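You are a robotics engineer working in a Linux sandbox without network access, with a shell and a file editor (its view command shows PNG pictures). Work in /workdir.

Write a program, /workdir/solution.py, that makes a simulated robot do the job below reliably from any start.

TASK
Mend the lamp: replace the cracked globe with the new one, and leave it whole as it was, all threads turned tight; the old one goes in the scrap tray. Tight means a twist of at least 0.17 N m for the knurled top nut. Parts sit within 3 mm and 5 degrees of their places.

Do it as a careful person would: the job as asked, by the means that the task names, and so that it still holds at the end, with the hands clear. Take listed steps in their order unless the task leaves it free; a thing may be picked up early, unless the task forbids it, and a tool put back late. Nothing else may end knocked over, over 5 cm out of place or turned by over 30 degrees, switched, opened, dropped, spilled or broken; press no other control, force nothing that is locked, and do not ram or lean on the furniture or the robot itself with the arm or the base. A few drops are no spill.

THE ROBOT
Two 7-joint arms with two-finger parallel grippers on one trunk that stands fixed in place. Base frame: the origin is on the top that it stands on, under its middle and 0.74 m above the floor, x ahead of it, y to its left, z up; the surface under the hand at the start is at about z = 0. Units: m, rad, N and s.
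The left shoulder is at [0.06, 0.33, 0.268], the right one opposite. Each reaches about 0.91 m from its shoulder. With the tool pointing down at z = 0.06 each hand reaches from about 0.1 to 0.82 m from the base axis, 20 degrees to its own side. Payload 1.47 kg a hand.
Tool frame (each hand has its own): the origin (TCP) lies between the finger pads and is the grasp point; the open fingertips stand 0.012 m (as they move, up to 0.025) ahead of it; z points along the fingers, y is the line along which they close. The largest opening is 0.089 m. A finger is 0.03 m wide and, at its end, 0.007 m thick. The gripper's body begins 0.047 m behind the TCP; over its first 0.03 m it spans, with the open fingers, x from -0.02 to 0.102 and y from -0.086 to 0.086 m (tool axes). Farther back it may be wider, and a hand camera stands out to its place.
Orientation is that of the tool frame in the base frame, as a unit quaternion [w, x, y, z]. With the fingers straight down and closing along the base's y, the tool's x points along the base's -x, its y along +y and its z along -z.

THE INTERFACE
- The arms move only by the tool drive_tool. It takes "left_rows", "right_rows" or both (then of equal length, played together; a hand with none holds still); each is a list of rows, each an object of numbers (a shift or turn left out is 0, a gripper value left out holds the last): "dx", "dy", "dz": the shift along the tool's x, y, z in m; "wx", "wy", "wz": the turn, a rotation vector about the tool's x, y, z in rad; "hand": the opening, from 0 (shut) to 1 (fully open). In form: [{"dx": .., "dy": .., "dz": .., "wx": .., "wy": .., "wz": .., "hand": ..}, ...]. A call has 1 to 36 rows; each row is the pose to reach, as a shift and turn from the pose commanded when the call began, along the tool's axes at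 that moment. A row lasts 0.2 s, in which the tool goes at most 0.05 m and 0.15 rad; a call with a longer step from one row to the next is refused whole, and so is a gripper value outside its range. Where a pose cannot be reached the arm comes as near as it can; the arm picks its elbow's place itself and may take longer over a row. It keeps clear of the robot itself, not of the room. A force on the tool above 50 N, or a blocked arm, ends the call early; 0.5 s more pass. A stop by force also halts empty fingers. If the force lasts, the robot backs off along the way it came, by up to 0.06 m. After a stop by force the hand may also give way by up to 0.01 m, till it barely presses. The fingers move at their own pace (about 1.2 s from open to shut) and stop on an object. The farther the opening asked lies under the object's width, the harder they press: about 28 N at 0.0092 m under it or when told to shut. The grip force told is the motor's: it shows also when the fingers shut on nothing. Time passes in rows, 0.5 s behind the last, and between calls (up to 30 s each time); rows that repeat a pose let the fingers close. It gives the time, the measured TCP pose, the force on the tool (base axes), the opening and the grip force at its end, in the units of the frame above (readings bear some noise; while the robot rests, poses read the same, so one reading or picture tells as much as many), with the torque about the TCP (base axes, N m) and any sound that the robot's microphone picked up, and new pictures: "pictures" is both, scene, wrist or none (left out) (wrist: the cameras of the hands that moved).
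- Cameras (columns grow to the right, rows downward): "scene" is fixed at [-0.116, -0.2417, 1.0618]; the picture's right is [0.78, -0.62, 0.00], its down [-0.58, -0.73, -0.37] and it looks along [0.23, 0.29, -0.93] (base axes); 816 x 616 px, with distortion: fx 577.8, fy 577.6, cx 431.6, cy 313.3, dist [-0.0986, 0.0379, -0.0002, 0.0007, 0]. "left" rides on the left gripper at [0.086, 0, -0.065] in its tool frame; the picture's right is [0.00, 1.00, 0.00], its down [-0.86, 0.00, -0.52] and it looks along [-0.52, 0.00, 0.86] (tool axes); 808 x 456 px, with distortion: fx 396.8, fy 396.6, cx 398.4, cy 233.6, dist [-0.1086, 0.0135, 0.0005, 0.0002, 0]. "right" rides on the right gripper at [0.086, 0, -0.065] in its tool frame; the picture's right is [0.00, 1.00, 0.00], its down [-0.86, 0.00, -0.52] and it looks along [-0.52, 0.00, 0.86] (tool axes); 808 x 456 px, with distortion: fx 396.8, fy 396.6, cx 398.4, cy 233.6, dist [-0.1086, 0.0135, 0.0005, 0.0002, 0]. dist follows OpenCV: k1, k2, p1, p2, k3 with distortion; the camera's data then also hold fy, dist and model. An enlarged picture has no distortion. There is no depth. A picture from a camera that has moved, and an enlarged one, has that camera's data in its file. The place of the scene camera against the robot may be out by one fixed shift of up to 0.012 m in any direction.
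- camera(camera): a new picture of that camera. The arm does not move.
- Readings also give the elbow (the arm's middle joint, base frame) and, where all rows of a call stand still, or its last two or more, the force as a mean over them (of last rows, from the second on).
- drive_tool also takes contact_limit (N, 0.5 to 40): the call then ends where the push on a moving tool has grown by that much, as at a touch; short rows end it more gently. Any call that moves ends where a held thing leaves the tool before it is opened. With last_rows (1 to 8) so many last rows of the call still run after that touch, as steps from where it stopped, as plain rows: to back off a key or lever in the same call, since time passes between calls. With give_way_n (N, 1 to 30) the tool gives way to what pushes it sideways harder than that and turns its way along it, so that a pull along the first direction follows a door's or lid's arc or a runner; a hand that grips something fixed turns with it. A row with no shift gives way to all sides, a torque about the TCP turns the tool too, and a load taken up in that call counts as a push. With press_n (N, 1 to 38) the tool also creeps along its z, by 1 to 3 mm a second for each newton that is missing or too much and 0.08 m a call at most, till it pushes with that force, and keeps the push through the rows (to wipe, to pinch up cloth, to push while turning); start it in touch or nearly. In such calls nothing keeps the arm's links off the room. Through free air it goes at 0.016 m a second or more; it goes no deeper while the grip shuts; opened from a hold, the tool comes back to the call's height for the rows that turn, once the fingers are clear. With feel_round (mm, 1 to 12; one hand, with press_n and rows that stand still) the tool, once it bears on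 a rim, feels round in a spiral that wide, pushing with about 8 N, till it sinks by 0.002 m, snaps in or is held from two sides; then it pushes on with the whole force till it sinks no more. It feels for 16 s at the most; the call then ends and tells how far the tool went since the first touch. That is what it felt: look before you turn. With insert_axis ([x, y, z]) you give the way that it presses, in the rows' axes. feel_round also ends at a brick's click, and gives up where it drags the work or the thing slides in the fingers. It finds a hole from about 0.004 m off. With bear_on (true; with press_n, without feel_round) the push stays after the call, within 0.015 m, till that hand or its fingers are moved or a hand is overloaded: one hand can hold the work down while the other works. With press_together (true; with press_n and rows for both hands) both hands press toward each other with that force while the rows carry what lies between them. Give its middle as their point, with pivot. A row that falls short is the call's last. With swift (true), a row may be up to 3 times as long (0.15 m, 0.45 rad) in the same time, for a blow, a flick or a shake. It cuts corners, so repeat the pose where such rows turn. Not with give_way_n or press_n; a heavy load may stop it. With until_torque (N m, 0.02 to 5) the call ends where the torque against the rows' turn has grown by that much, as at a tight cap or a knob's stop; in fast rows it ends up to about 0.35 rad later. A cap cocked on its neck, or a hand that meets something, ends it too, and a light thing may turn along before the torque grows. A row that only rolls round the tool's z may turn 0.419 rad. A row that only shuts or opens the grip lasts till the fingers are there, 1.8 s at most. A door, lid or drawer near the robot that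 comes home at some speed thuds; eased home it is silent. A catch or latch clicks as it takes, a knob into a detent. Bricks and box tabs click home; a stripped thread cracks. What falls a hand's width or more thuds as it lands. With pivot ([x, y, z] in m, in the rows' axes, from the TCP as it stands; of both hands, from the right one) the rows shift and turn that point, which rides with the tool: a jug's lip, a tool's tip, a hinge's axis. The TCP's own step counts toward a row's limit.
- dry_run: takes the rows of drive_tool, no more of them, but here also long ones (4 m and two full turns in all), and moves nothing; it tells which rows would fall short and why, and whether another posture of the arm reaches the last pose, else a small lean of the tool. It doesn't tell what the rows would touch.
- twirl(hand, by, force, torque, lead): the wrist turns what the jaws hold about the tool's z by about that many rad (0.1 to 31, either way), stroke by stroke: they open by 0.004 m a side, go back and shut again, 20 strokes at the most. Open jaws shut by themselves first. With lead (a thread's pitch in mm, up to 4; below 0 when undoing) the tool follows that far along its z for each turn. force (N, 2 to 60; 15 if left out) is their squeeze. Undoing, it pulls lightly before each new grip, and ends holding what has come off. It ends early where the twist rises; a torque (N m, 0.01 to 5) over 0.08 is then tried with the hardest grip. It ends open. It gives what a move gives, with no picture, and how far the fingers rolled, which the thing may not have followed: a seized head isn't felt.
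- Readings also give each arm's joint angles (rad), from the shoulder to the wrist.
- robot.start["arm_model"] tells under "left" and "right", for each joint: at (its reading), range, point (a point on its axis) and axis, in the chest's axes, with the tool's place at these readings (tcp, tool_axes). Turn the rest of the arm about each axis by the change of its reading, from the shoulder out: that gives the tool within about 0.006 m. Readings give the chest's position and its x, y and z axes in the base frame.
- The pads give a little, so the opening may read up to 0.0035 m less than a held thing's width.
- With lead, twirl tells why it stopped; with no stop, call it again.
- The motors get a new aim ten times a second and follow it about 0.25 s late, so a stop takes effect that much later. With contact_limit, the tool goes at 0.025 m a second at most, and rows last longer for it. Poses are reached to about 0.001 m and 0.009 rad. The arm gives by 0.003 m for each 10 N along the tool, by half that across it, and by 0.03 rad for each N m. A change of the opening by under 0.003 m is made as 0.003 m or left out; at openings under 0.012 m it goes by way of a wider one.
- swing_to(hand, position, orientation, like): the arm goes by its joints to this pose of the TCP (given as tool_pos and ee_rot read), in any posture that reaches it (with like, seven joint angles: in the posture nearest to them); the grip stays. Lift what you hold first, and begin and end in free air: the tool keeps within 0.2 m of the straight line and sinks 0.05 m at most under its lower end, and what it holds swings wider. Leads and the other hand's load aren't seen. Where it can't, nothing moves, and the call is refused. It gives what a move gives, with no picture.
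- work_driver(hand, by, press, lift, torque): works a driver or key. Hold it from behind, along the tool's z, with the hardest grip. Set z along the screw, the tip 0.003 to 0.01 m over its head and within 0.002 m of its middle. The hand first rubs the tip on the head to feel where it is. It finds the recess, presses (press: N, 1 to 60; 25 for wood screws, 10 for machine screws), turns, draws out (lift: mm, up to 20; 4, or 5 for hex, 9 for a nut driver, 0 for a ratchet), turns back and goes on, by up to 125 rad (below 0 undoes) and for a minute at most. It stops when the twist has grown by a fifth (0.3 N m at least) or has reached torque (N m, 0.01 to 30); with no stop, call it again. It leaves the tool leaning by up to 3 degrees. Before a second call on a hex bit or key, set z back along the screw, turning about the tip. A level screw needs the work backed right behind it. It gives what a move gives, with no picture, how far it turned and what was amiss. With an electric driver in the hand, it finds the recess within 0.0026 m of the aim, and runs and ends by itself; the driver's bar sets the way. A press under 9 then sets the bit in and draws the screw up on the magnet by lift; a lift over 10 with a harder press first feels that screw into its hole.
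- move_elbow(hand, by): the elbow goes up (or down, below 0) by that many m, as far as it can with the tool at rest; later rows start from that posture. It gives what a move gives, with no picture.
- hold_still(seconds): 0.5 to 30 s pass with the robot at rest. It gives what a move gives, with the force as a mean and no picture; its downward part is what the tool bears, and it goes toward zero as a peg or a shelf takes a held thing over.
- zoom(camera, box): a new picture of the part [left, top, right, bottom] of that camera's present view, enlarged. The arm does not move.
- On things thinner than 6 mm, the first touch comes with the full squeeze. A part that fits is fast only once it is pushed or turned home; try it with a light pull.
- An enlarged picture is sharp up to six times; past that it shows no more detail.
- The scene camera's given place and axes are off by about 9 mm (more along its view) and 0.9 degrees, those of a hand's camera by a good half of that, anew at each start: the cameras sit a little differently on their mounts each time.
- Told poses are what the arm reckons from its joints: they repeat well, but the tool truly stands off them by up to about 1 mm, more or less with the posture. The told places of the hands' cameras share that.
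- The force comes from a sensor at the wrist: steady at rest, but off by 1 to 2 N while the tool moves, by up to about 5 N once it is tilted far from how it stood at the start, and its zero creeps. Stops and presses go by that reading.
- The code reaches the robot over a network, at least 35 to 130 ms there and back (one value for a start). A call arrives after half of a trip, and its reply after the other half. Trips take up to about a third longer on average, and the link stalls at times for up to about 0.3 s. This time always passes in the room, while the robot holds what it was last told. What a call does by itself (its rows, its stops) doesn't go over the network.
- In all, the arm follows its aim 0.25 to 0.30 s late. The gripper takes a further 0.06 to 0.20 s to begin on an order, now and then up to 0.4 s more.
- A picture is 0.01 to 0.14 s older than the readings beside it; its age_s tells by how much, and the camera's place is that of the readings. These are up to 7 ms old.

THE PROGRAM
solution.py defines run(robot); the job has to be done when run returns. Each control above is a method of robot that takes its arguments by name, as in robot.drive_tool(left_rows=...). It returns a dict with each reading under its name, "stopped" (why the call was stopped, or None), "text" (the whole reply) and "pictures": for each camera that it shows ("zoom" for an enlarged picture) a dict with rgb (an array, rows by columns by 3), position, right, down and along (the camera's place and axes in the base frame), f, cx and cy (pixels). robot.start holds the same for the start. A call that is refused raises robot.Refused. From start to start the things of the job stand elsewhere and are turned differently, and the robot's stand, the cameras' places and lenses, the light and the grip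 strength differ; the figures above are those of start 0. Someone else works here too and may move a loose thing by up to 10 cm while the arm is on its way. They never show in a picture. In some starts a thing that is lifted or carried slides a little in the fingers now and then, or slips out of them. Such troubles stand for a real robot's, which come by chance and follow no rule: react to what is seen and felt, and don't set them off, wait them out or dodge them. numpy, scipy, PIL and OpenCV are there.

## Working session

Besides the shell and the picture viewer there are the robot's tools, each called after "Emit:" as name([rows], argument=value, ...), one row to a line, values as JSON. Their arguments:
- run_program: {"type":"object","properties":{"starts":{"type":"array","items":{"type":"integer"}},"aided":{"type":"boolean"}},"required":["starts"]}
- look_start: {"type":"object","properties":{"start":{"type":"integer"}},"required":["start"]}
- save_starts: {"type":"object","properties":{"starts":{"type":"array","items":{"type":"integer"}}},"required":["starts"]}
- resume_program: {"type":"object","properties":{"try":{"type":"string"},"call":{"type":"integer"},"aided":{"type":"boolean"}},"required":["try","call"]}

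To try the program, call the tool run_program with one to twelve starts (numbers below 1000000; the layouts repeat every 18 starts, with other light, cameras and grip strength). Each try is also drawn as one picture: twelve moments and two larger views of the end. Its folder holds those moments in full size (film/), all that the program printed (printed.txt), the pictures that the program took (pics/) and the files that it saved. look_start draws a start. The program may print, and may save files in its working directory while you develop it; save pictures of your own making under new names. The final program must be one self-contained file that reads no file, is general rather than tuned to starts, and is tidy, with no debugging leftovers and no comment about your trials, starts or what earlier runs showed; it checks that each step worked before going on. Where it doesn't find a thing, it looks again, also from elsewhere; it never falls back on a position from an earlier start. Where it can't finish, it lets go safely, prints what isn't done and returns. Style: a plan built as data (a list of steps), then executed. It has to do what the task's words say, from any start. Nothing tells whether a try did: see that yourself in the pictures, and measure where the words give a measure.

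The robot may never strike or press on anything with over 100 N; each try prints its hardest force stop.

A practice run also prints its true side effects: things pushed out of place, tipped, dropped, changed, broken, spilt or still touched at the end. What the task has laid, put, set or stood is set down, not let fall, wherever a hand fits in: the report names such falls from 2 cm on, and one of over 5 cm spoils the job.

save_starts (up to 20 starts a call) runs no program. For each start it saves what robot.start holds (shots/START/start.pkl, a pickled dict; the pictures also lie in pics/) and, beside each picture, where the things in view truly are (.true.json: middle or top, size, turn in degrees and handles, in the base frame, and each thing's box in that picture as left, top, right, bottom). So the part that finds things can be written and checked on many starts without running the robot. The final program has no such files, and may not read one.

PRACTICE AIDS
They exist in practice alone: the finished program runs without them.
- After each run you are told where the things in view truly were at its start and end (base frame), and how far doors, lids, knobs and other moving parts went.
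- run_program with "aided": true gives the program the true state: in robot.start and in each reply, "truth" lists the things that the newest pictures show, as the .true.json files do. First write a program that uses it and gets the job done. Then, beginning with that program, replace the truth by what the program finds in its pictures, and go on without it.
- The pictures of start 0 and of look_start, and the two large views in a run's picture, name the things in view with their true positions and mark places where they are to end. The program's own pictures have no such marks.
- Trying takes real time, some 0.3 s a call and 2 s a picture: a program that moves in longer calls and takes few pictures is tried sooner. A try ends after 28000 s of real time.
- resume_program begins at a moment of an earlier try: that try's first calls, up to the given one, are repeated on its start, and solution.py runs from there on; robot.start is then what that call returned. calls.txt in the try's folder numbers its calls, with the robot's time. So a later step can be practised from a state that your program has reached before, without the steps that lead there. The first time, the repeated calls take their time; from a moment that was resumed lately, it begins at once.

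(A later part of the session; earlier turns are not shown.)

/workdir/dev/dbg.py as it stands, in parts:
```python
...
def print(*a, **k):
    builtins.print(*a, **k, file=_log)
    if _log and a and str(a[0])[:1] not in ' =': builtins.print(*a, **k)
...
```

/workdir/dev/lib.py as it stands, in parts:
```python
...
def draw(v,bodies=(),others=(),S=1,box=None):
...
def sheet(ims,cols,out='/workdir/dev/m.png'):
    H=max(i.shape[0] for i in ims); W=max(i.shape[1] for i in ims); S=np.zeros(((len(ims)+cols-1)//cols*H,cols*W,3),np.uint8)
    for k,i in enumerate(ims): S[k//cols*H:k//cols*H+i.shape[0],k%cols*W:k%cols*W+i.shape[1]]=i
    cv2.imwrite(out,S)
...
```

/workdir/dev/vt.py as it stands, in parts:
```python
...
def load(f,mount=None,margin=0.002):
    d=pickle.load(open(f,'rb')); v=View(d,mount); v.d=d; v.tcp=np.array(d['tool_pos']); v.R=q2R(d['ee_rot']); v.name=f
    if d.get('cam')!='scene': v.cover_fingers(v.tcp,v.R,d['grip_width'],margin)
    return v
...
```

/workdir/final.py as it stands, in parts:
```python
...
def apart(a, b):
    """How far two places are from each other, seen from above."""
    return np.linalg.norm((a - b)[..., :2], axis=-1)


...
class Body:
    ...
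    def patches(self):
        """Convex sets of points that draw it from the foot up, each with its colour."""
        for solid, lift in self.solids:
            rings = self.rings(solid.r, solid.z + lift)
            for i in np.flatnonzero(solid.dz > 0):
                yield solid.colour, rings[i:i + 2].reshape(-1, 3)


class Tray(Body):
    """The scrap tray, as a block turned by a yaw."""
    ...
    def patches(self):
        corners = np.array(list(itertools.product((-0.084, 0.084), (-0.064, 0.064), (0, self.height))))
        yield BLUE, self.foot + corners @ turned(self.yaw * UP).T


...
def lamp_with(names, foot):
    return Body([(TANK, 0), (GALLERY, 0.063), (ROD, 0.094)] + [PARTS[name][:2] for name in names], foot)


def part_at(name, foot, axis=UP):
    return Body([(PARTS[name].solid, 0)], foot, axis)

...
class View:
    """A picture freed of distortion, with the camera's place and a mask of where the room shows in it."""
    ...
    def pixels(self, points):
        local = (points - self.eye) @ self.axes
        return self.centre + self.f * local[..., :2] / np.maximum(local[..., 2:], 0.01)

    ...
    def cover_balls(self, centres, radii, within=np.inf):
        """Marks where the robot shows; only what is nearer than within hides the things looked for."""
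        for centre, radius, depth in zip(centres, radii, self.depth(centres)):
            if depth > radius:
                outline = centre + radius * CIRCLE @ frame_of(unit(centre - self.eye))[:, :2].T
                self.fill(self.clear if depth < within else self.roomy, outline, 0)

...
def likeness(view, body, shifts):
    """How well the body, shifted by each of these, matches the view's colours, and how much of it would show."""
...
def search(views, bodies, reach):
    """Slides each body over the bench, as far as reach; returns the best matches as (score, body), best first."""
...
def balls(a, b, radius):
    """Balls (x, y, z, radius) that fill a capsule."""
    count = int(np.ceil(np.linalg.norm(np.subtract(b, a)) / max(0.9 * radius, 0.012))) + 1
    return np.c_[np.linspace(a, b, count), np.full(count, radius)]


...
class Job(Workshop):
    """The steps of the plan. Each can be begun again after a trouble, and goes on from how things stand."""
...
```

```bash
cd /workdir; ls -R shots/1000; ls dev; head -c 900 shots/1000/*/*scene*.true.json; df -h . | tail -1
```

```text
shots/1000:
pics
start.pkl

shots/1000/pics:
000_left.json
000_left.png
000_left.true.json
000_right.json
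000_right.png
000_right.true.json
000_scene.json
000_scene.png
000_scene.true.json
a.py
ba0.py
caps.py
col.py
cols.pkl
dbg.py
ed.py
ex1.py
ex2.py
ex3.py
ex4.py
ex5.py
ex6.py
ex7.py
ex8.py
exp1.py
exp10.py
exp2.py
exp3.py
exp4.py
exp5.py
exp6.py
exp7.py
exp8.py
exp9.py
expc.py
expd.py
hull.pkl
hull.py
hull2.py
hull3.py
hull_f.py
k1.py
k2.py
lg.py
lib.py
log.sh
m.png
m2.png
mont.py
n1.py
n2.py
n3.py
o1.txt
o2.txt
prof.py
rect.py
resume.txt
sheet0.png
sheet1.png
sheet2.png
sim.py
slides.py
src_v1
src_v2
src_v3
summ.py
summ2.py
t1.py
t10.py
t11.py
t12.py
t13.py
t2.py
t3.py
t4.py
t5.py
t6.py
t63.py
t64.py
t7.py
t8.py
t9.py
t_on.py
tw.py
vt.py
w1.py
w2.py
xl.py
yaw.py
{"time_s": 0.0, "things": [{"name": "new globe", "centre": [0.122, -0.193, 0.04], "size": [0.058, 0.058, 0.08], "yaw": 177.0, "tilt": 0, "foot_top_z": [0.0, 0.08], "box": [544, 373, 588, 413]}, {"name": "lamp shade", "centre": [0.13, -0.05, 0.179], "size": [0.118, 0.118, 0.043], "yaw": -90.0, "tilt": 0, "foot_top_z": [0.157, 0.2], "box": [453, 323, 530, 399]}, {"name": "vent cowl", "centre": [0.13, -0.05, 0.207], "size": [0.054, 0.051, 0.014], "yaw": -90.0, "tilt": 0, "foot_top_z": [0.2, 0.214], "box": [477, 335, 513, 373]}, {"name": "knurled top nut", "centre": [0.13, -0.05, 0.224], "size": [0.025, 0.025, 0.019], "yaw": -90.0, "tilt": 0, "foot_top_z": [0.214, 0.233], "box": [487, 342, 505, 361]}, {"name": "scrap tray", "top": [0.182, 0.153, 0.004], "size": [0.16, 0.12], "yaw": -117.0}, {"name": "lamp leaflet", "centre": [0.423, 0.227, 0.133], "size": [0.42, 0.193, 0.265], "yaw": -84.0, /dev/vda        252G  8.0G   74G  10% /
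```

```bash
cd /workdir && cat > dev/t65.py <<'E'
exec(open('/workdir/dev/lib.py').read())
class R: pass
ims=[]
for n in range(1000,1060):
    r=R(); r.start=pickle.load(open(f'shots/{n}/start.pkl','rb'))
    job=Job(r); v=dict(job.views)['scene']; v.number=n
    ims.append(cv2.resize(draw(v),None,fx=.36,fy=.36,interpolation=cv2.INTER_AREA))
sheet(ims[:30],6); sheet(ims[30:],6,'/workdir/dev/m2.png')
E
python3 dev/t65.py
```

```text
(no output)
```

View /workdir/dev/m.png

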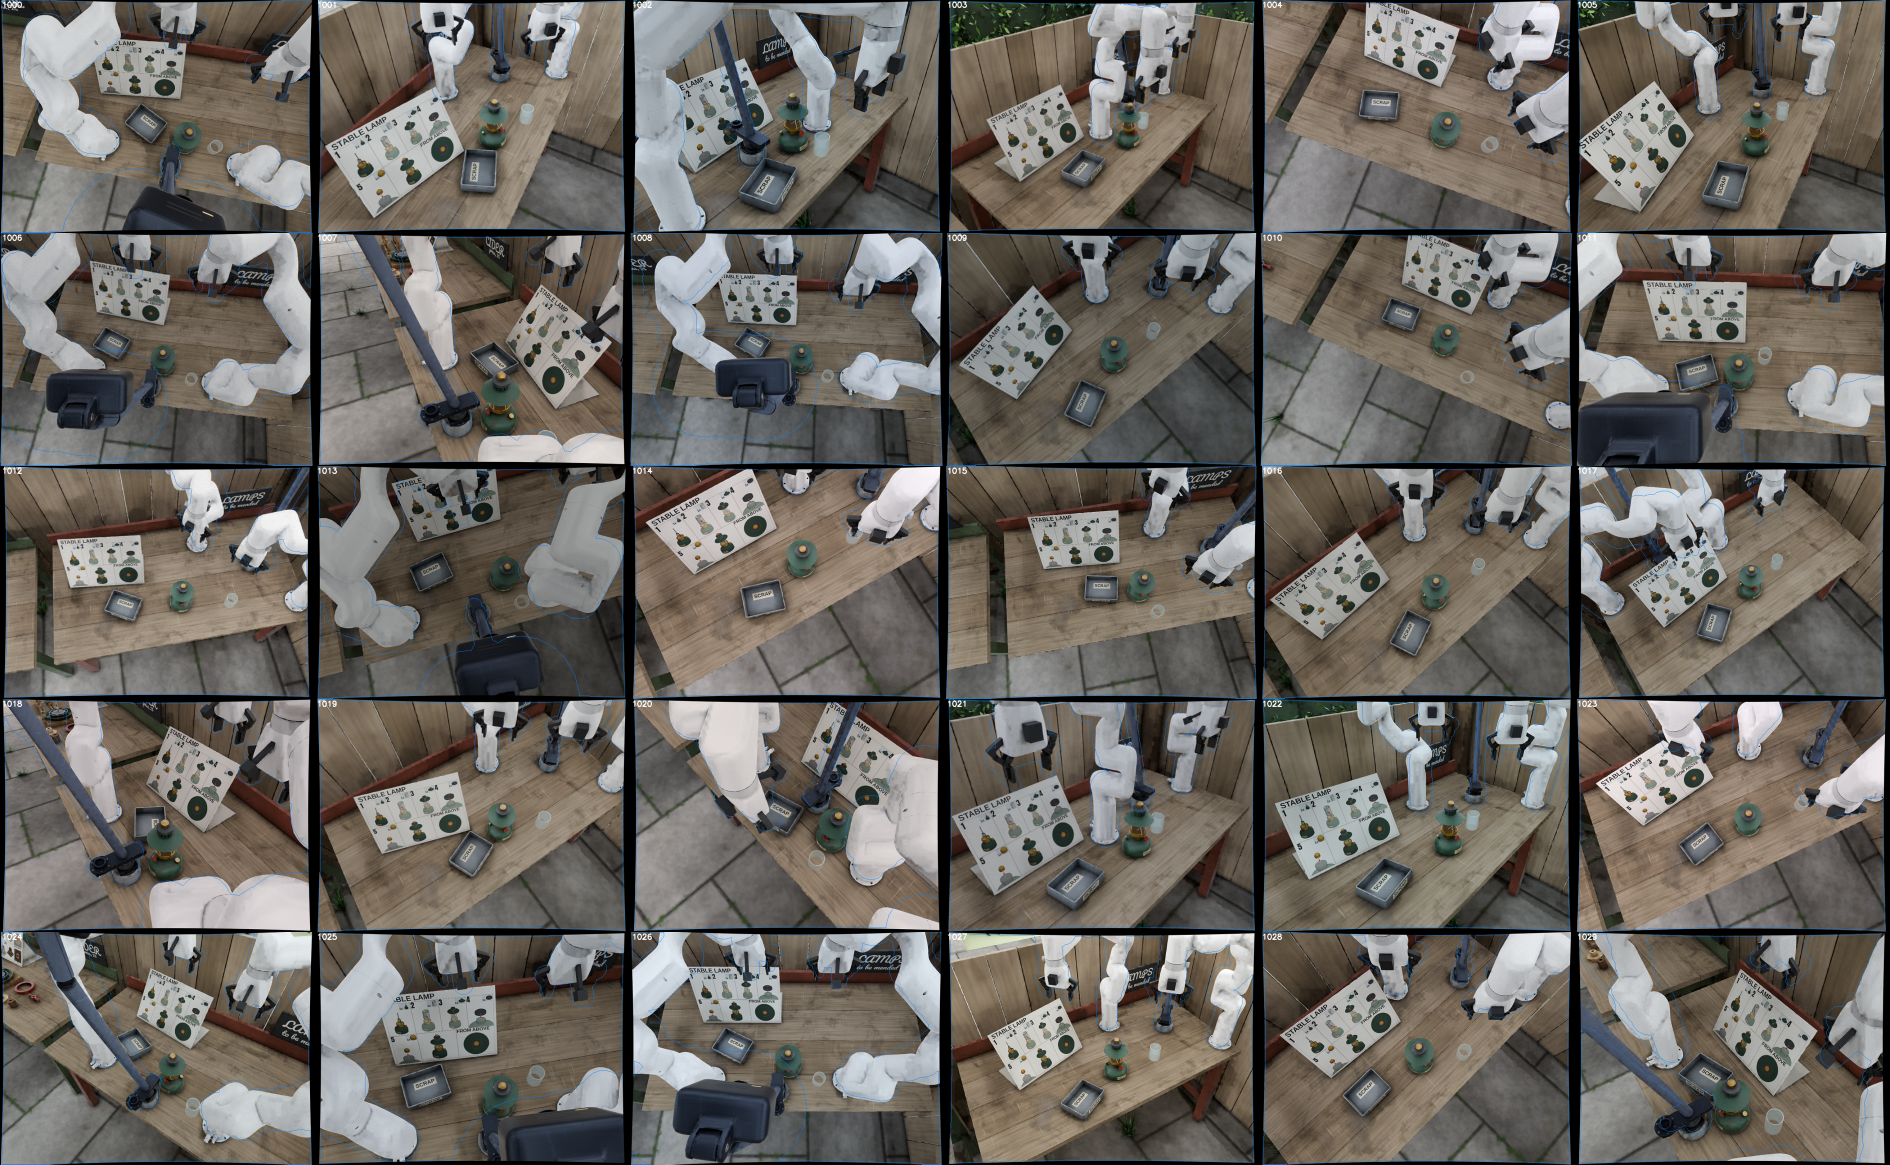

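View /workdir/dev/m2.png

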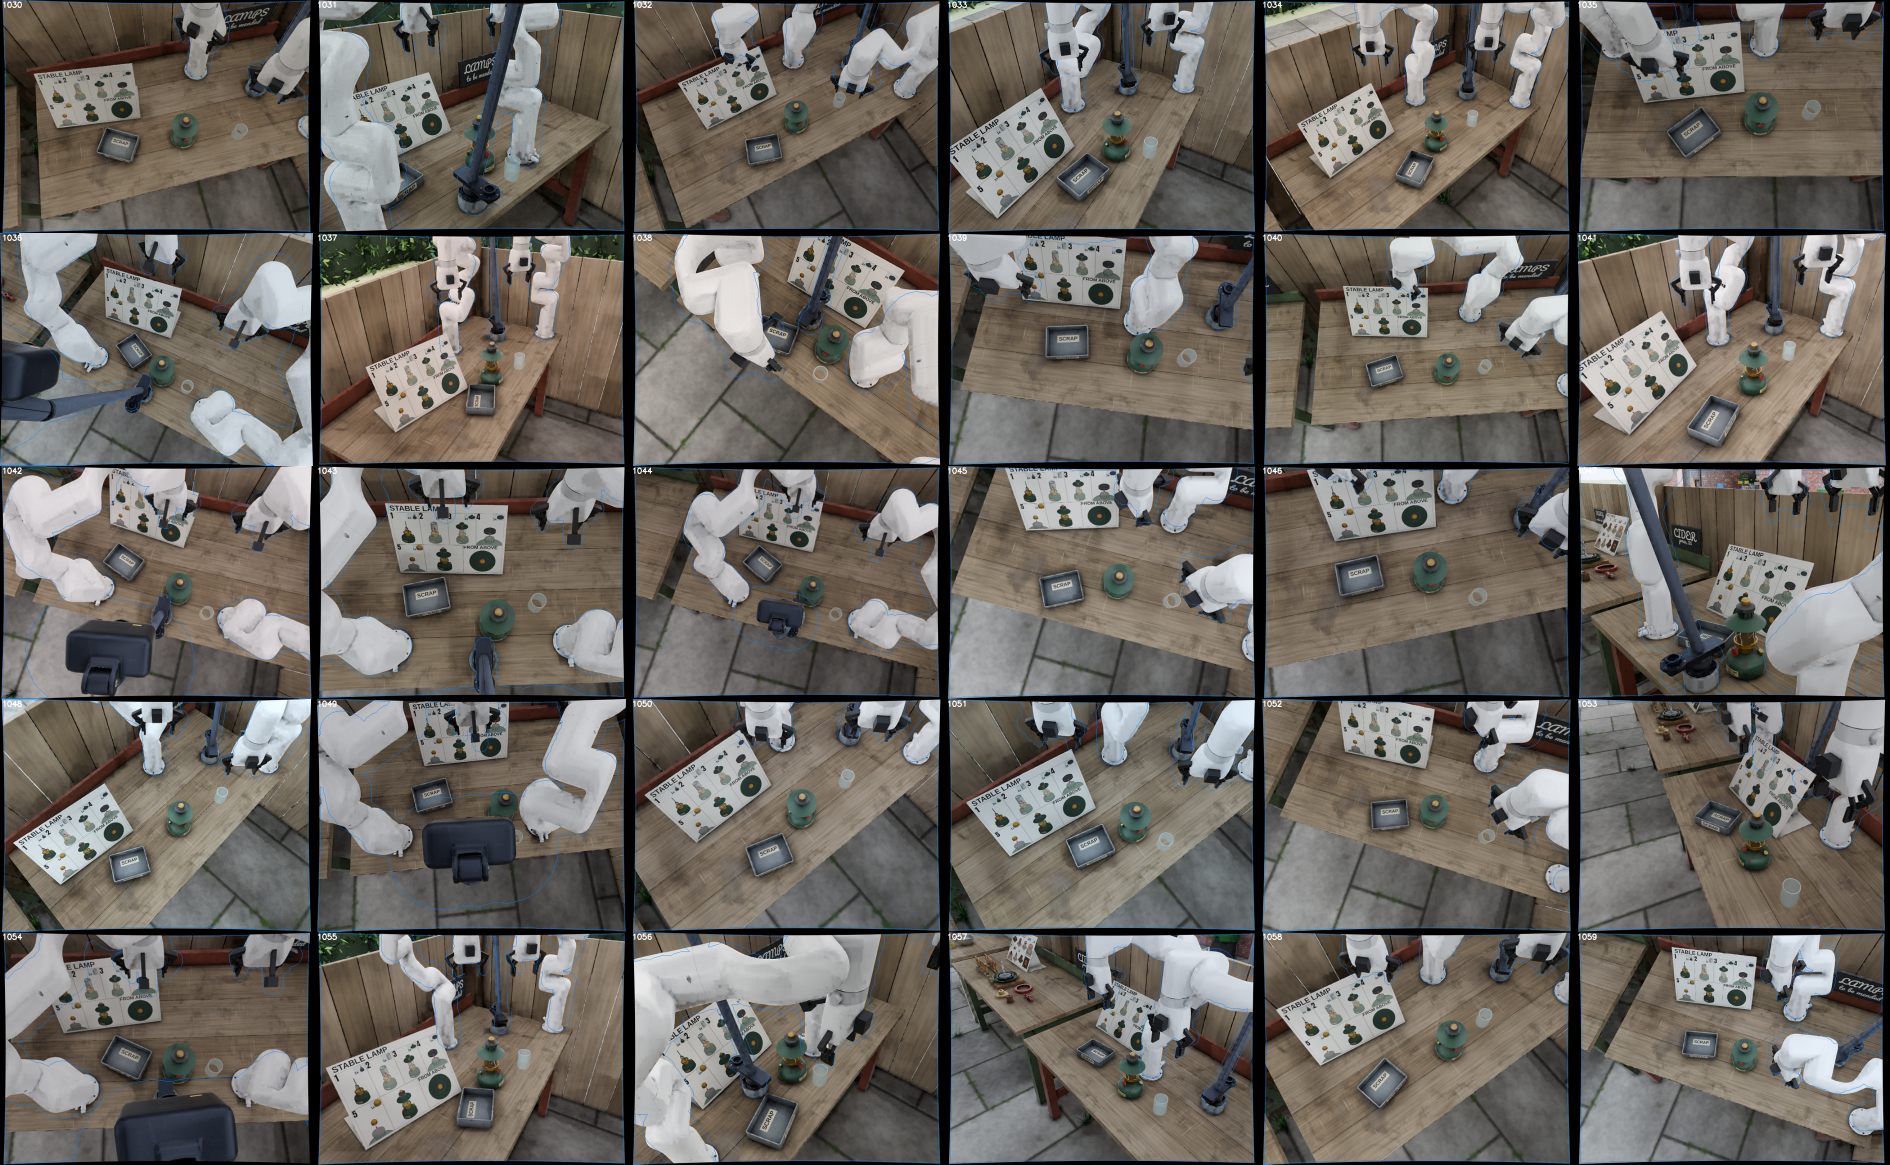

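```bash
cd /workdir && cat > dev/t66.py <<'E'
exec(open('/workdir/dev/lib.py').read())
class R: pass
def truth(n):
    T={}
    for m in [n]+[k for k in list(range(36))+list(range(1000,1060)) if k%18==n%18]:
        for f in glob.glob(f'/workdir/shots/{m}/pics/*.true.json'):
            for t in json.load(open(f))['things']: T.setdefault(t['name'],np.array(t.get('centre',t.get('top',[0,0,0]))))
    return {'lamp':T['lamp shade'],'tray':T['scrap tray'],'new globe':T['new globe']}
starts=[int(a) for a in sys.argv[1:]]
for n in starts:
    r=R(); r.start=pickle.load(open(f'shots/{n}/start.pkl','rb')); t0=time.time()
    job=Job(r); views=[v for _,v in job.views]; T=truth(n); out=f'{n:4d} L{n%18:2d}'
    for name in ('lamp','tray','new globe'):
        c=np.array([.3,0,0])
        bodies=[Tray(c, yaw) for yaw in np.linspace(0, np.pi, 4, endpoint=False)] if name=='tray' else [lamp_with(job.stack,c) if name=='lamp' else part_at(name,c)]
        m=[(s,b) for s,b in search(views,bodies,.75) if all(apart(b.foot,o.foot)>.065 for o in job.things.values())]
        tr=[(s,b) for s,b in m if apart(b.foot,T[name])<.06]; fa=[(s,b) for s,b in m if apart(b.foot,T[name])>=.06]
        out+=f' | {name[:4]} '+(f'{tr[0][0]:.2f} e{apart(tr[0][1].foot,T[name])*1e3:2.0f}' if tr else '---- ---')+(f' F{fa[0][0]:.2f}({fa[0][1].foot[0]:5.2f},{fa[0][1].foot[1]:5.2f})' if fa else ' '*19)
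        if tr: job.things[name]=tr[0][1]
    print(out,f'{time.time()-t0:.0f}s',flush=True)
E
export OMP_NUM_THREADS=1; (python3 dev/t66.py $(seq 1000 1029) > dev/o1.txt 2>&1 &  python3 dev/t66.py $(seq 1030 1059) > dev/o2.txt 2>&1; wait); cat dev/o1.txt dev/o2.txt
```

```text
1000 L10 | lamp 0.72 e19 F0.16( 0.38, 0.10) | tray 0.60 e36                    | new  0.70 e17 F0.14( 0.48, 0.35) 5s
1001 L11 | lamp 0.69 e 9 F0.13( 0.57,-0.20) | tray 0.52 e21                    | new  0.82 e 8 F0.20( 0.61,-0.72) 4s
1002 L12 | lamp 0.64 e41 F0.28(-0.06, 0.39) | tray 0.56 e15 F0.16( 0.04,-0.03) | new  0.98 e25 F0.26(-0.19,-0.21) 4s
1003 L13 | lamp 0.60 e32 F0.59( 0.03,-0.09) | tray 0.62 e46 F0.23(-0.35, 0.71) | new  0.71 e40 F0.45( 0.09, 0.03) 3s
1004 L14 | lamp 0.70 e13 F0.14( 0.39,-0.53) | tray 0.62 e29 F0.14(-0.35,-0.33) | new  0.67 e 6 F0.19( 0.43,-0.57) 4s
1005 L15 | lamp 0.66 e15 F0.20( 0.21,-0.11) | tray 0.65 e13 F0.18( 0.15,-0.01) | new  0.79 e20 F0.47( 0.18, 0.05) 5s
1006 L16 | lamp 0.65 e20 F0.19( 0.09, 0.05) | tray 0.59 e17 F0.32( 0.14, 0.27) | new  0.65 e15 F0.17( 0.70, 0.27) 4s
1007 L17 | lamp 0.60 e 1 F0.26( 0.20, 0.06) | tray 0.64 e15 F0.17( 0.81,-0.57) | new  0.27 e12 F0.17( 0.38, 0.21) 5s
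1008 L 0 | lamp 0.43 e13 F0.13( 0.45, 0.06) | tray 0.24 e18 F0.27( 0.80,-0.70) | new  0.69 e24 F0.24( 0.21, 0.13) 4s
1009 L 1 | lamp 0.69 e13 F0.18( 0.33,-0.51) | tray 0.58 e13 F0.13( 1.03, 0.26) | new  0.73 e 6 F0.16( 0.46,-0.68) 5s
1010 L 2 | lamp 0.70 e 9 F0.17( 0.20,-0.42) | tray 0.66 e38 F0.29(-0.34,-0.37) | new  0.76 e 4 F0.11( 1.04, 0.06) 4s
1011 L 3 | lamp 0.67 e17 F0.21(-0.03,-0.04) | tray 0.59 e 4 F0.31( 0.06, 0.15) | new  0.80 e14 F0.15( 0.52, 0.24) 4s
1012 L 4 | lamp 0.65 e 9 F0.19( 0.51,-0.57) | tray 0.56 e26 F0.13(-0.02,-0.03) | new  0.70 e10 F0.26( 0.43,-0.61) 4s
1013 L 5 | lamp 0.67 e19 F0.18( 0.48,-0.15) | tray 0.67 e 5 F0.29( 0.17, 0.16) | new  0.66 e22 F0.27( 0.01,-0.27) 5s
1014 L 6 | lamp 0.69 e 4 F0.15( 0.34,-0.45) | tray 0.59 e18                    | new  0.84 e 9 F0.18( 0.19,-0.00) 3s
1015 L 7 | lamp 0.68 e13 F0.16( 0.39,-0.48) | tray 0.58 e13 F0.14(-0.36,-0.31) | new  0.79 e 5 F0.11( 0.33,-0.59) 4s
1016 L 8 | lamp 0.69 e 9 F0.18( 0.39,-0.52) | tray 0.51 e34                    | new  0.70 e 6 F0.13( 0.32,-0.51) 4s
1017 L 9 | lamp 0.66 e 9 F0.16( 0.22, 0.18) | tray 0.68 e 7 F0.25( 1.03,-0.21) | new  0.79 e12 F0.20( 0.06,-0.00) 4s
1018 L10 | lamp 0.59 e 7 F0.18( 0.20, 0.06) | tray 0.45 e18 F0.13( 0.08, 0.14) | new  ---- --- F0.12( 0.56, 0.45) 4s
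1019 L11 | lamp 0.69 e 9 F0.12( 0.49,-0.43) | tray 0.48 e24                    | new  0.79 e 3 F0.17( 0.92,-0.30) 4s
1020 L12 | lamp 0.66 e21 F0.27( 0.03, 0.23) | tray 0.49 e30 F0.18(-0.02, 0.21) | new  0.69 e14 F0.20(-0.15,-0.08) 4s
1021 L13 | lamp 0.72 e33 F0.76( 0.06,-0.09) | tray 0.66 e13 F0.11( 0.05,-0.57) | new  0.73 e18 F0.18(-0.40,-0.53) 4s
1022 L14 | lamp 0.66 e 4 F0.15( 0.32,-0.52) | tray 0.60 e25 F0.12( 0.18,-0.12) | new  0.83 e22 F0.31( 0.18,-0.06) 4s
1023 L15 | lamp 0.64 e13 F0.18( 0.30,-0.53) | tray 0.60 e22 F0.12( 0.13,-0.66) | new  0.85 e21 F0.18( 0.42,-0.69) 4s
1024 L16 | lamp 0.58 e13 F0.18( 0.21, 0.01) | tray 0.61 e20 F0.30( 0.21, 0.35) | new  0.80 e14 F0.15( 0.63, 0.32) 4s
1025 L17 | lamp 0.65 e18 F0.15( 0.40,-0.01) | tray 0.68 e19 F0.24( 0.80,-0.70) | new  0.75 e14 F0.24( 0.15,-0.17) 5s
1026 L 0 | lamp 0.69 e47 F0.15( 0.40, 0.09) | tray 0.61 e56 F0.32( 0.13, 0.29) | new  0.68 e25 F0.24( 0.15, 0.18) 5s
1027 L 1 | lamp 0.62 e 4 F0.24( 0.28,-0.24) | tray 0.63 e34 F0.11( 0.24,-0.03) | new  0.76 e16 F0.16( 0.29,-0.75) 6s
1028 L 2 | lamp 0.69 e 9 F0.16( 0.21,-0.41) | tray 0.66 e21 F0.15( 0.09,-0.33) | new  0.76 e 4 F0.13( 0.17,-0.39) 5s
1029 L 3 | lamp 0.57 e25 F0.20(-0.04,-0.08) | tray 0.51 e52 F0.47( 0.07, 0.14) | new  0.83 e18 F0.39( 0.14,-0.22) 5s
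1030 L 4 | lamp 0.68 e 9 F0.17( 0.52,-0.56) | tray 0.58 e31                    | new  0.74 e 4 F0.15( 0.42,-0.61) 5s
1031 L 5 | lamp 0.45 e27 F0.13( 0.03,-0.04) | tray 0.63 e22 F0.23( 0.04,-0.29) | new  0.82 e27 F0.19( 0.63, 0.09) 5s
1032 L 6 | lamp 0.62 e13 F0.15( 0.31,-0.47) | tray 0.61 e15 F0.18( 0.17,-0.67) | new  0.71 e35 F0.16( 0.43,-0.67) 5s
1033 L 7 | lamp 0.71 e15 F0.15( 0.34,-0.49) | tray 0.60 e18                    | new  0.71 e18 F0.16( 0.23,-0.70) 5s
1034 L 8 | lamp 0.65 e 9 F0.17( 0.34,-0.53) | tray 0.56 e15                    | new  0.68 e 6 F0.15( 0.30,-0.64) 5s
1035 L 9 | lamp 0.72 e 9 F0.18( 0.21,-0.04) | tray 0.72 e 5 F0.12( 0.99,-0.27) | new  0.77 e17 F0.26( 0.10,-0.04) 4s
1036 L10 | lamp 0.68 e10 F0.29(-0.05,-0.04) | tray 0.58 e13 F0.12(-0.10, 0.58) | new  0.74 e 9 F0.15( 0.48, 0.35) 5s
1037 L11 | lamp 0.62 e 4 F0.63( 0.20,-0.11) | tray 0.51 e11 F0.12( 0.09,-0.03) | new  0.77 e 3 F0.21( 0.21,-0.59) 6s
1038 L12 | lamp 0.66 e24 F0.20(-0.32,-0.23) | tray 0.55 e43 F0.28( 0.22,-0.08) | new  0.65 e28 F0.16(-0.39,-0.12) 4s
1039 L13 | lamp 0.74 e 8 F0.18(-0.03,-0.51) | tray 0.68 e12 F0.21( 0.09,-0.27) | new  0.80 e 6 F0.16(-0.30,-0.70) 3s
1040 L14 | lamp 0.67 e 4 F0.13( 0.38,-0.51) | tray 0.62 e17 F0.11(-0.33,-0.33) | new  0.68 e 2 F0.18( 0.22,-0.06) 4s
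1041 L15 | lamp 0.65 e 9 F0.21( 0.27,-0.15) | tray 0.58 e24                    | new  0.84 e12 F0.17( 0.55,-0.63) 4s
1042 L16 | lamp 0.69 e13 F0.17( 0.43, 0.04) | tray 0.60 e10 F0.23( 0.12, 0.28) | new  0.68 e13 F0.23(-0.35, 0.50) 5s
1043 L17 | lamp 0.68 e 5 F0.16( 0.40,-0.01) | tray 0.70 e16 F0.27( 0.18, 0.22) | new  0.78 e 5 F0.16( 0.61, 0.41) 5s
1044 L 0 | lamp 0.72 e18 F0.15( 0.42, 0.08) | tray 0.55 e44 F0.14( 0.79,-0.48) | new  0.70 e 7 F0.32( 0.22, 0.21) 5s
1045 L 1 | lamp 0.76 e21 F0.21( 0.34,-0.51) | tray 0.59 e13 F0.20(-0.34,-0.27) | new  0.70 e 1 F0.12( 0.24,-0.55) 4s
1046 L 2 | lamp 0.68 e 9 F0.19( 0.26,-0.41) | tray 0.69 e22                    | new  0.75 e 3 F0.17( 0.09,-0.45) 4s
1047 L 3 | lamp ---- --- F0.56( 0.20,-0.02) | tray ---- --- F0.55( 0.20, 0.23) | new  0.65 e16 F0.32( 0.22,-0.09) 5s
1048 L 4 | lamp 0.69 e 4 F0.16( 0.51,-0.54) | tray 0.62 e15                    | new  0.85 e 8 F0.17( 0.59,-0.42) 4s
1049 L 5 | lamp 0.12 e 9 F0.25( 0.63, 0.19) | tray 0.69 e18 F0.37( 0.17, 0.17) | new  ---- --- F0.26( 0.83, 0.32) 5s
1050 L 6 | lamp 0.70 e 9 F0.15( 0.32,-0.46) | tray 0.59 e20                    | new  0.86 e16 F0.21( 0.15,-0.47) 4s
1051 L 7 | lamp 0.66 e 9 F0.15( 0.39,-0.45) | tray 0.55 e 6                    | new  0.61 e12 F0.11( 0.49,-0.73) 4s
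1052 L 8 | lamp 0.65 e13 F0.16( 0.43,-0.54) | tray 0.54 e28 F0.19(-0.36,-0.32) | new  0.67 e 5                    4s
1053 L 9 | lamp 0.67 e 4 F0.13( 0.33, 0.15) | tray 0.68 e11 F0.13( 1.05,-0.09) | new  0.80 e11 F0.23( 0.00,-0.37) 6s
1054 L10 | lamp 0.65 e18 F0.16( 0.40, 0.09) | tray 0.63 e38 F0.17( 0.85,-0.51) | new  0.71 e 9 F0.22( 0.57, 0.38) 5s
1055 L11 | lamp 0.68 e13 F0.36( 0.20,-0.11) | tray 0.51 e24                    | new  0.84 e 9 F0.19( 0.38,-0.54) 5s
1056 L12 | lamp 0.62 e10 F0.24( 0.00, 0.27) | tray 0.56 e 3 F0.15( 0.03, 0.36) | new  0.81 e19 F0.23(-0.28, 0.15) 4s
1057 L13 | lamp 0.69 e 8 F0.28( 0.11,-0.39) | tray 0.65 e 6 F0.15( 0.09,-0.39) | new  0.89 e 6 F0.15(-0.15,-0.58) 4s
1058 L14 | lamp 0.68 e 9 F0.15( 0.32,-0.52) | tray 0.66 e21                    | new  0.71 e16 F0.12( 0.26,-0.51) 4s
1059 L15 | lamp 0.68 e 4 F0.16( 0.33,-0.51) | tray 0.55 e13 F0.17(-0.20,-0.41) | new  0.74 e14 F0.15( 0.34,-0.66) 4s
```

```bash
cd /workdir && cat > dev/t67.py <<'E'
exec(open('/workdir/dev/lib.py').read())
class R: pass
ims=[]
for n,p in ((1003,(.03,-.09)),(1021,(.06,-.09)),(1037,(.2,-.11)),(1047,(.2,-.02))):
    r=R(); r.start=pickle.load(open(f'shots/{n}/start.pkl','rb'))
    job=Job(r); b=lamp_with(job.stack,[*p,0])
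    for c,v in job.views:
        v.number=n; im=draw(v)
        for _,pts in b.patches():
            cv2.polylines(im,[cv2.convexHull(np.clip(v.pixels(pts),-3000,3000).astype(np.int32))],True,(0,0,255),1)
        print(n,c,v.eye.round(2),np.round(likeness(v,b,np.zeros((1,3))),2).ravel())
        ims.append(cv2.resize(im,None,fx=.7,fy=.7,interpolation=cv2.INTER_AREA))
sheet(ims,3)
E
python3 dev/t67.py
```

```text
1003 scene [ 0.86 -1.29  0.9 ] [0. 0.]
1003 right [ 0.34 -0.5   0.5 ] [0. 0.]
1003 left [ 0.23 -0.04  0.5 ] [0. 0.]
1021 scene [ 0.71 -1.    0.75] [0. 0.]
1021 right [ 0.1  -0.71  0.55] [0. 0.]
1021 left [ 0.23 -0.05  0.47] [0. 0.]
1037 scene [ 1.56 -0.61  0.9 ] [0. 0.]
1037 right [ 0.24 -0.38  0.51] [0. 0.]
1037 left [ 0.23 -0.02  0.56] [0. 0.]
1047 scene [-0.37 -0.53  0.55] [0.23 0.9 ]
1047 right [ 0.23 -0.23  0.54] [0. 0.]
1047 left [0.3  0.03 0.51] [0. 0.]
```

View /workdir/dev/m.png

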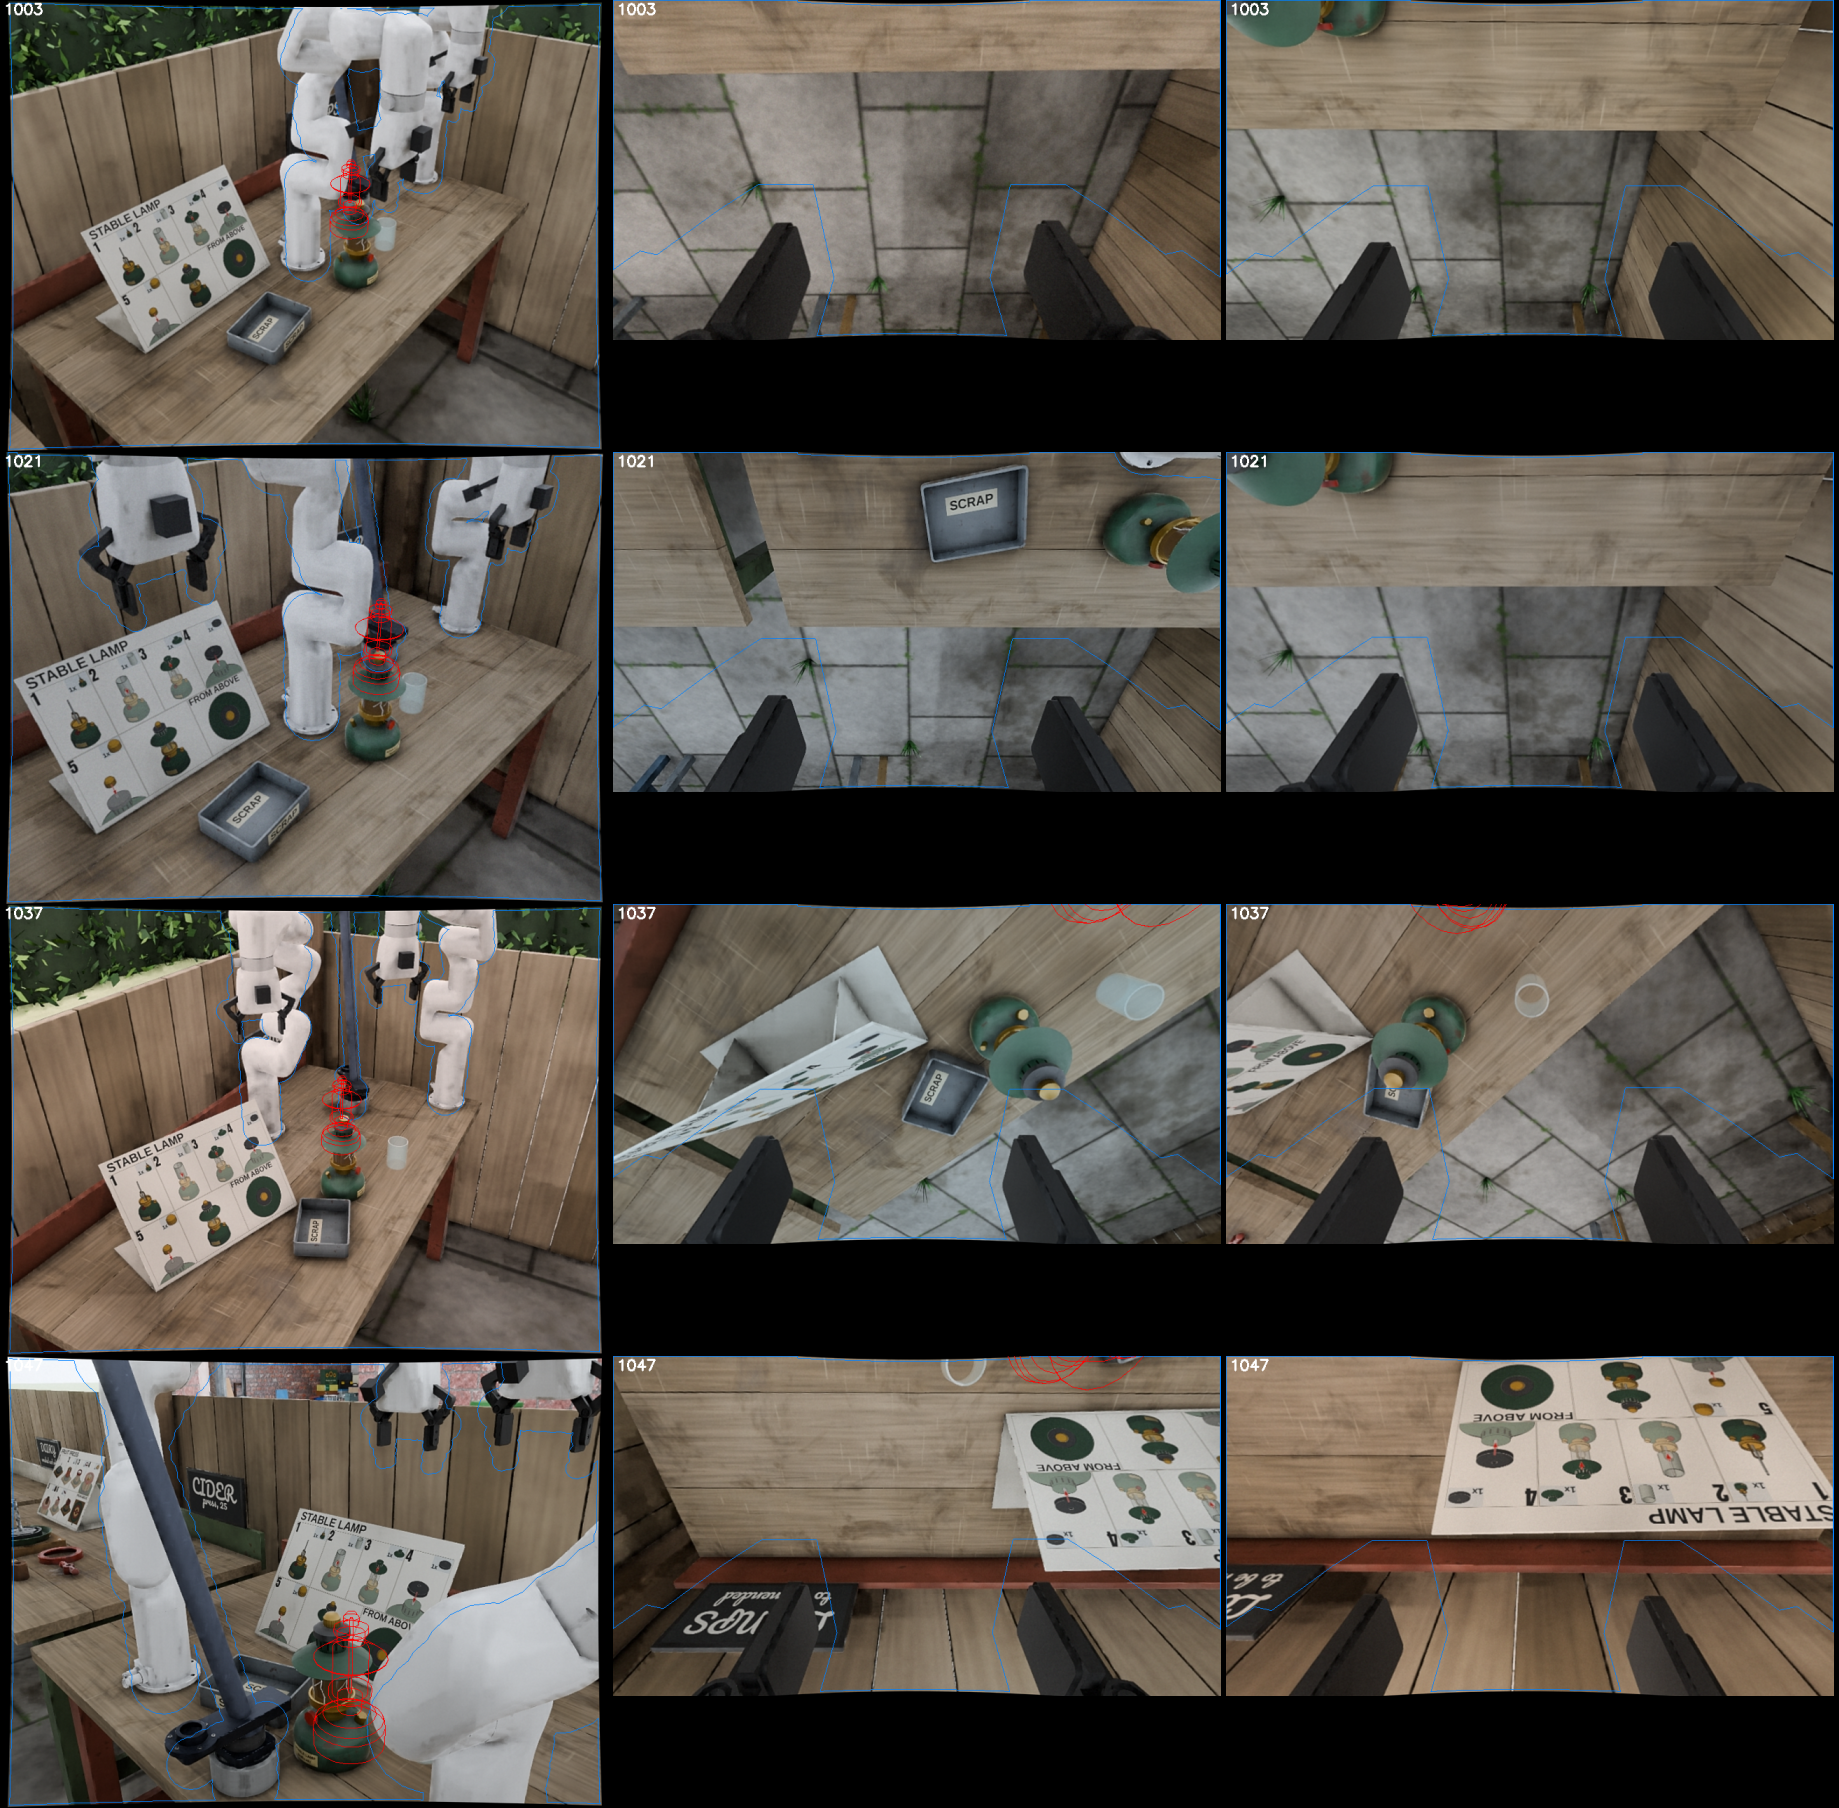

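```bash
cd /workdir && cat > dev/t68.py <<'E'
exec(open('/workdir/dev/lib.py').read())
class R: pass
ims=[]
for n in (1000,1006,1008,1011,1013,1025,1026,1036,1042,1044,1049,1054):
    r=R(); r.start=pickle.load(open(f'shots/{n}/start.pkl','rb'))
    v=View(r.start['pictures']['scene']); v.number=n
    M=np.vstack([balls((0, 0, .13), (-.115, 0, .55), .024), balls((-.12, 0, .58), (-.15, 0, .78), .03),balls((-.14, -.035, .85), (-.14, .035, .85), .04)])
    v.cover_balls(M[:,:3],M[:,3]); print(n,v.eye.round(3))
    im=np.clip(v.tones**2*1.6,0,255).astype(np.uint8)[:,:,::-1].copy()
    cv2.drawContours(im,cv2.findContours(v.clear,cv2.RETR_LIST,1)[0],-1,(0,255,255),2)
    ims.append(cv2.resize(im,None,fx=.5,fy=.5,interpolation=cv2.INTER_AREA))
sheet(ims,4)
E
python3 dev/t68.py
```

```text
1000 [-0.088  0.006  1.066]
1006 [-0.155 -0.089  1.087]
1008 [-0.18  -0.067  1.08 ]
1011 [-0.124 -0.084  1.038]
1013 [-0.064 -0.003  1.143]
1025 [-0.134  0.065  1.05 ]
1026 [-0.152 -0.078  1.081]
1036 [-0.098 -0.189  1.03 ]
1042 [-0.11  -0.052  1.107]
1044 [-0.223 -0.066  1.438]
1049 [-0.178 -0.004  1.108]
1054 [-0.129  0.02   1.07 ]
```

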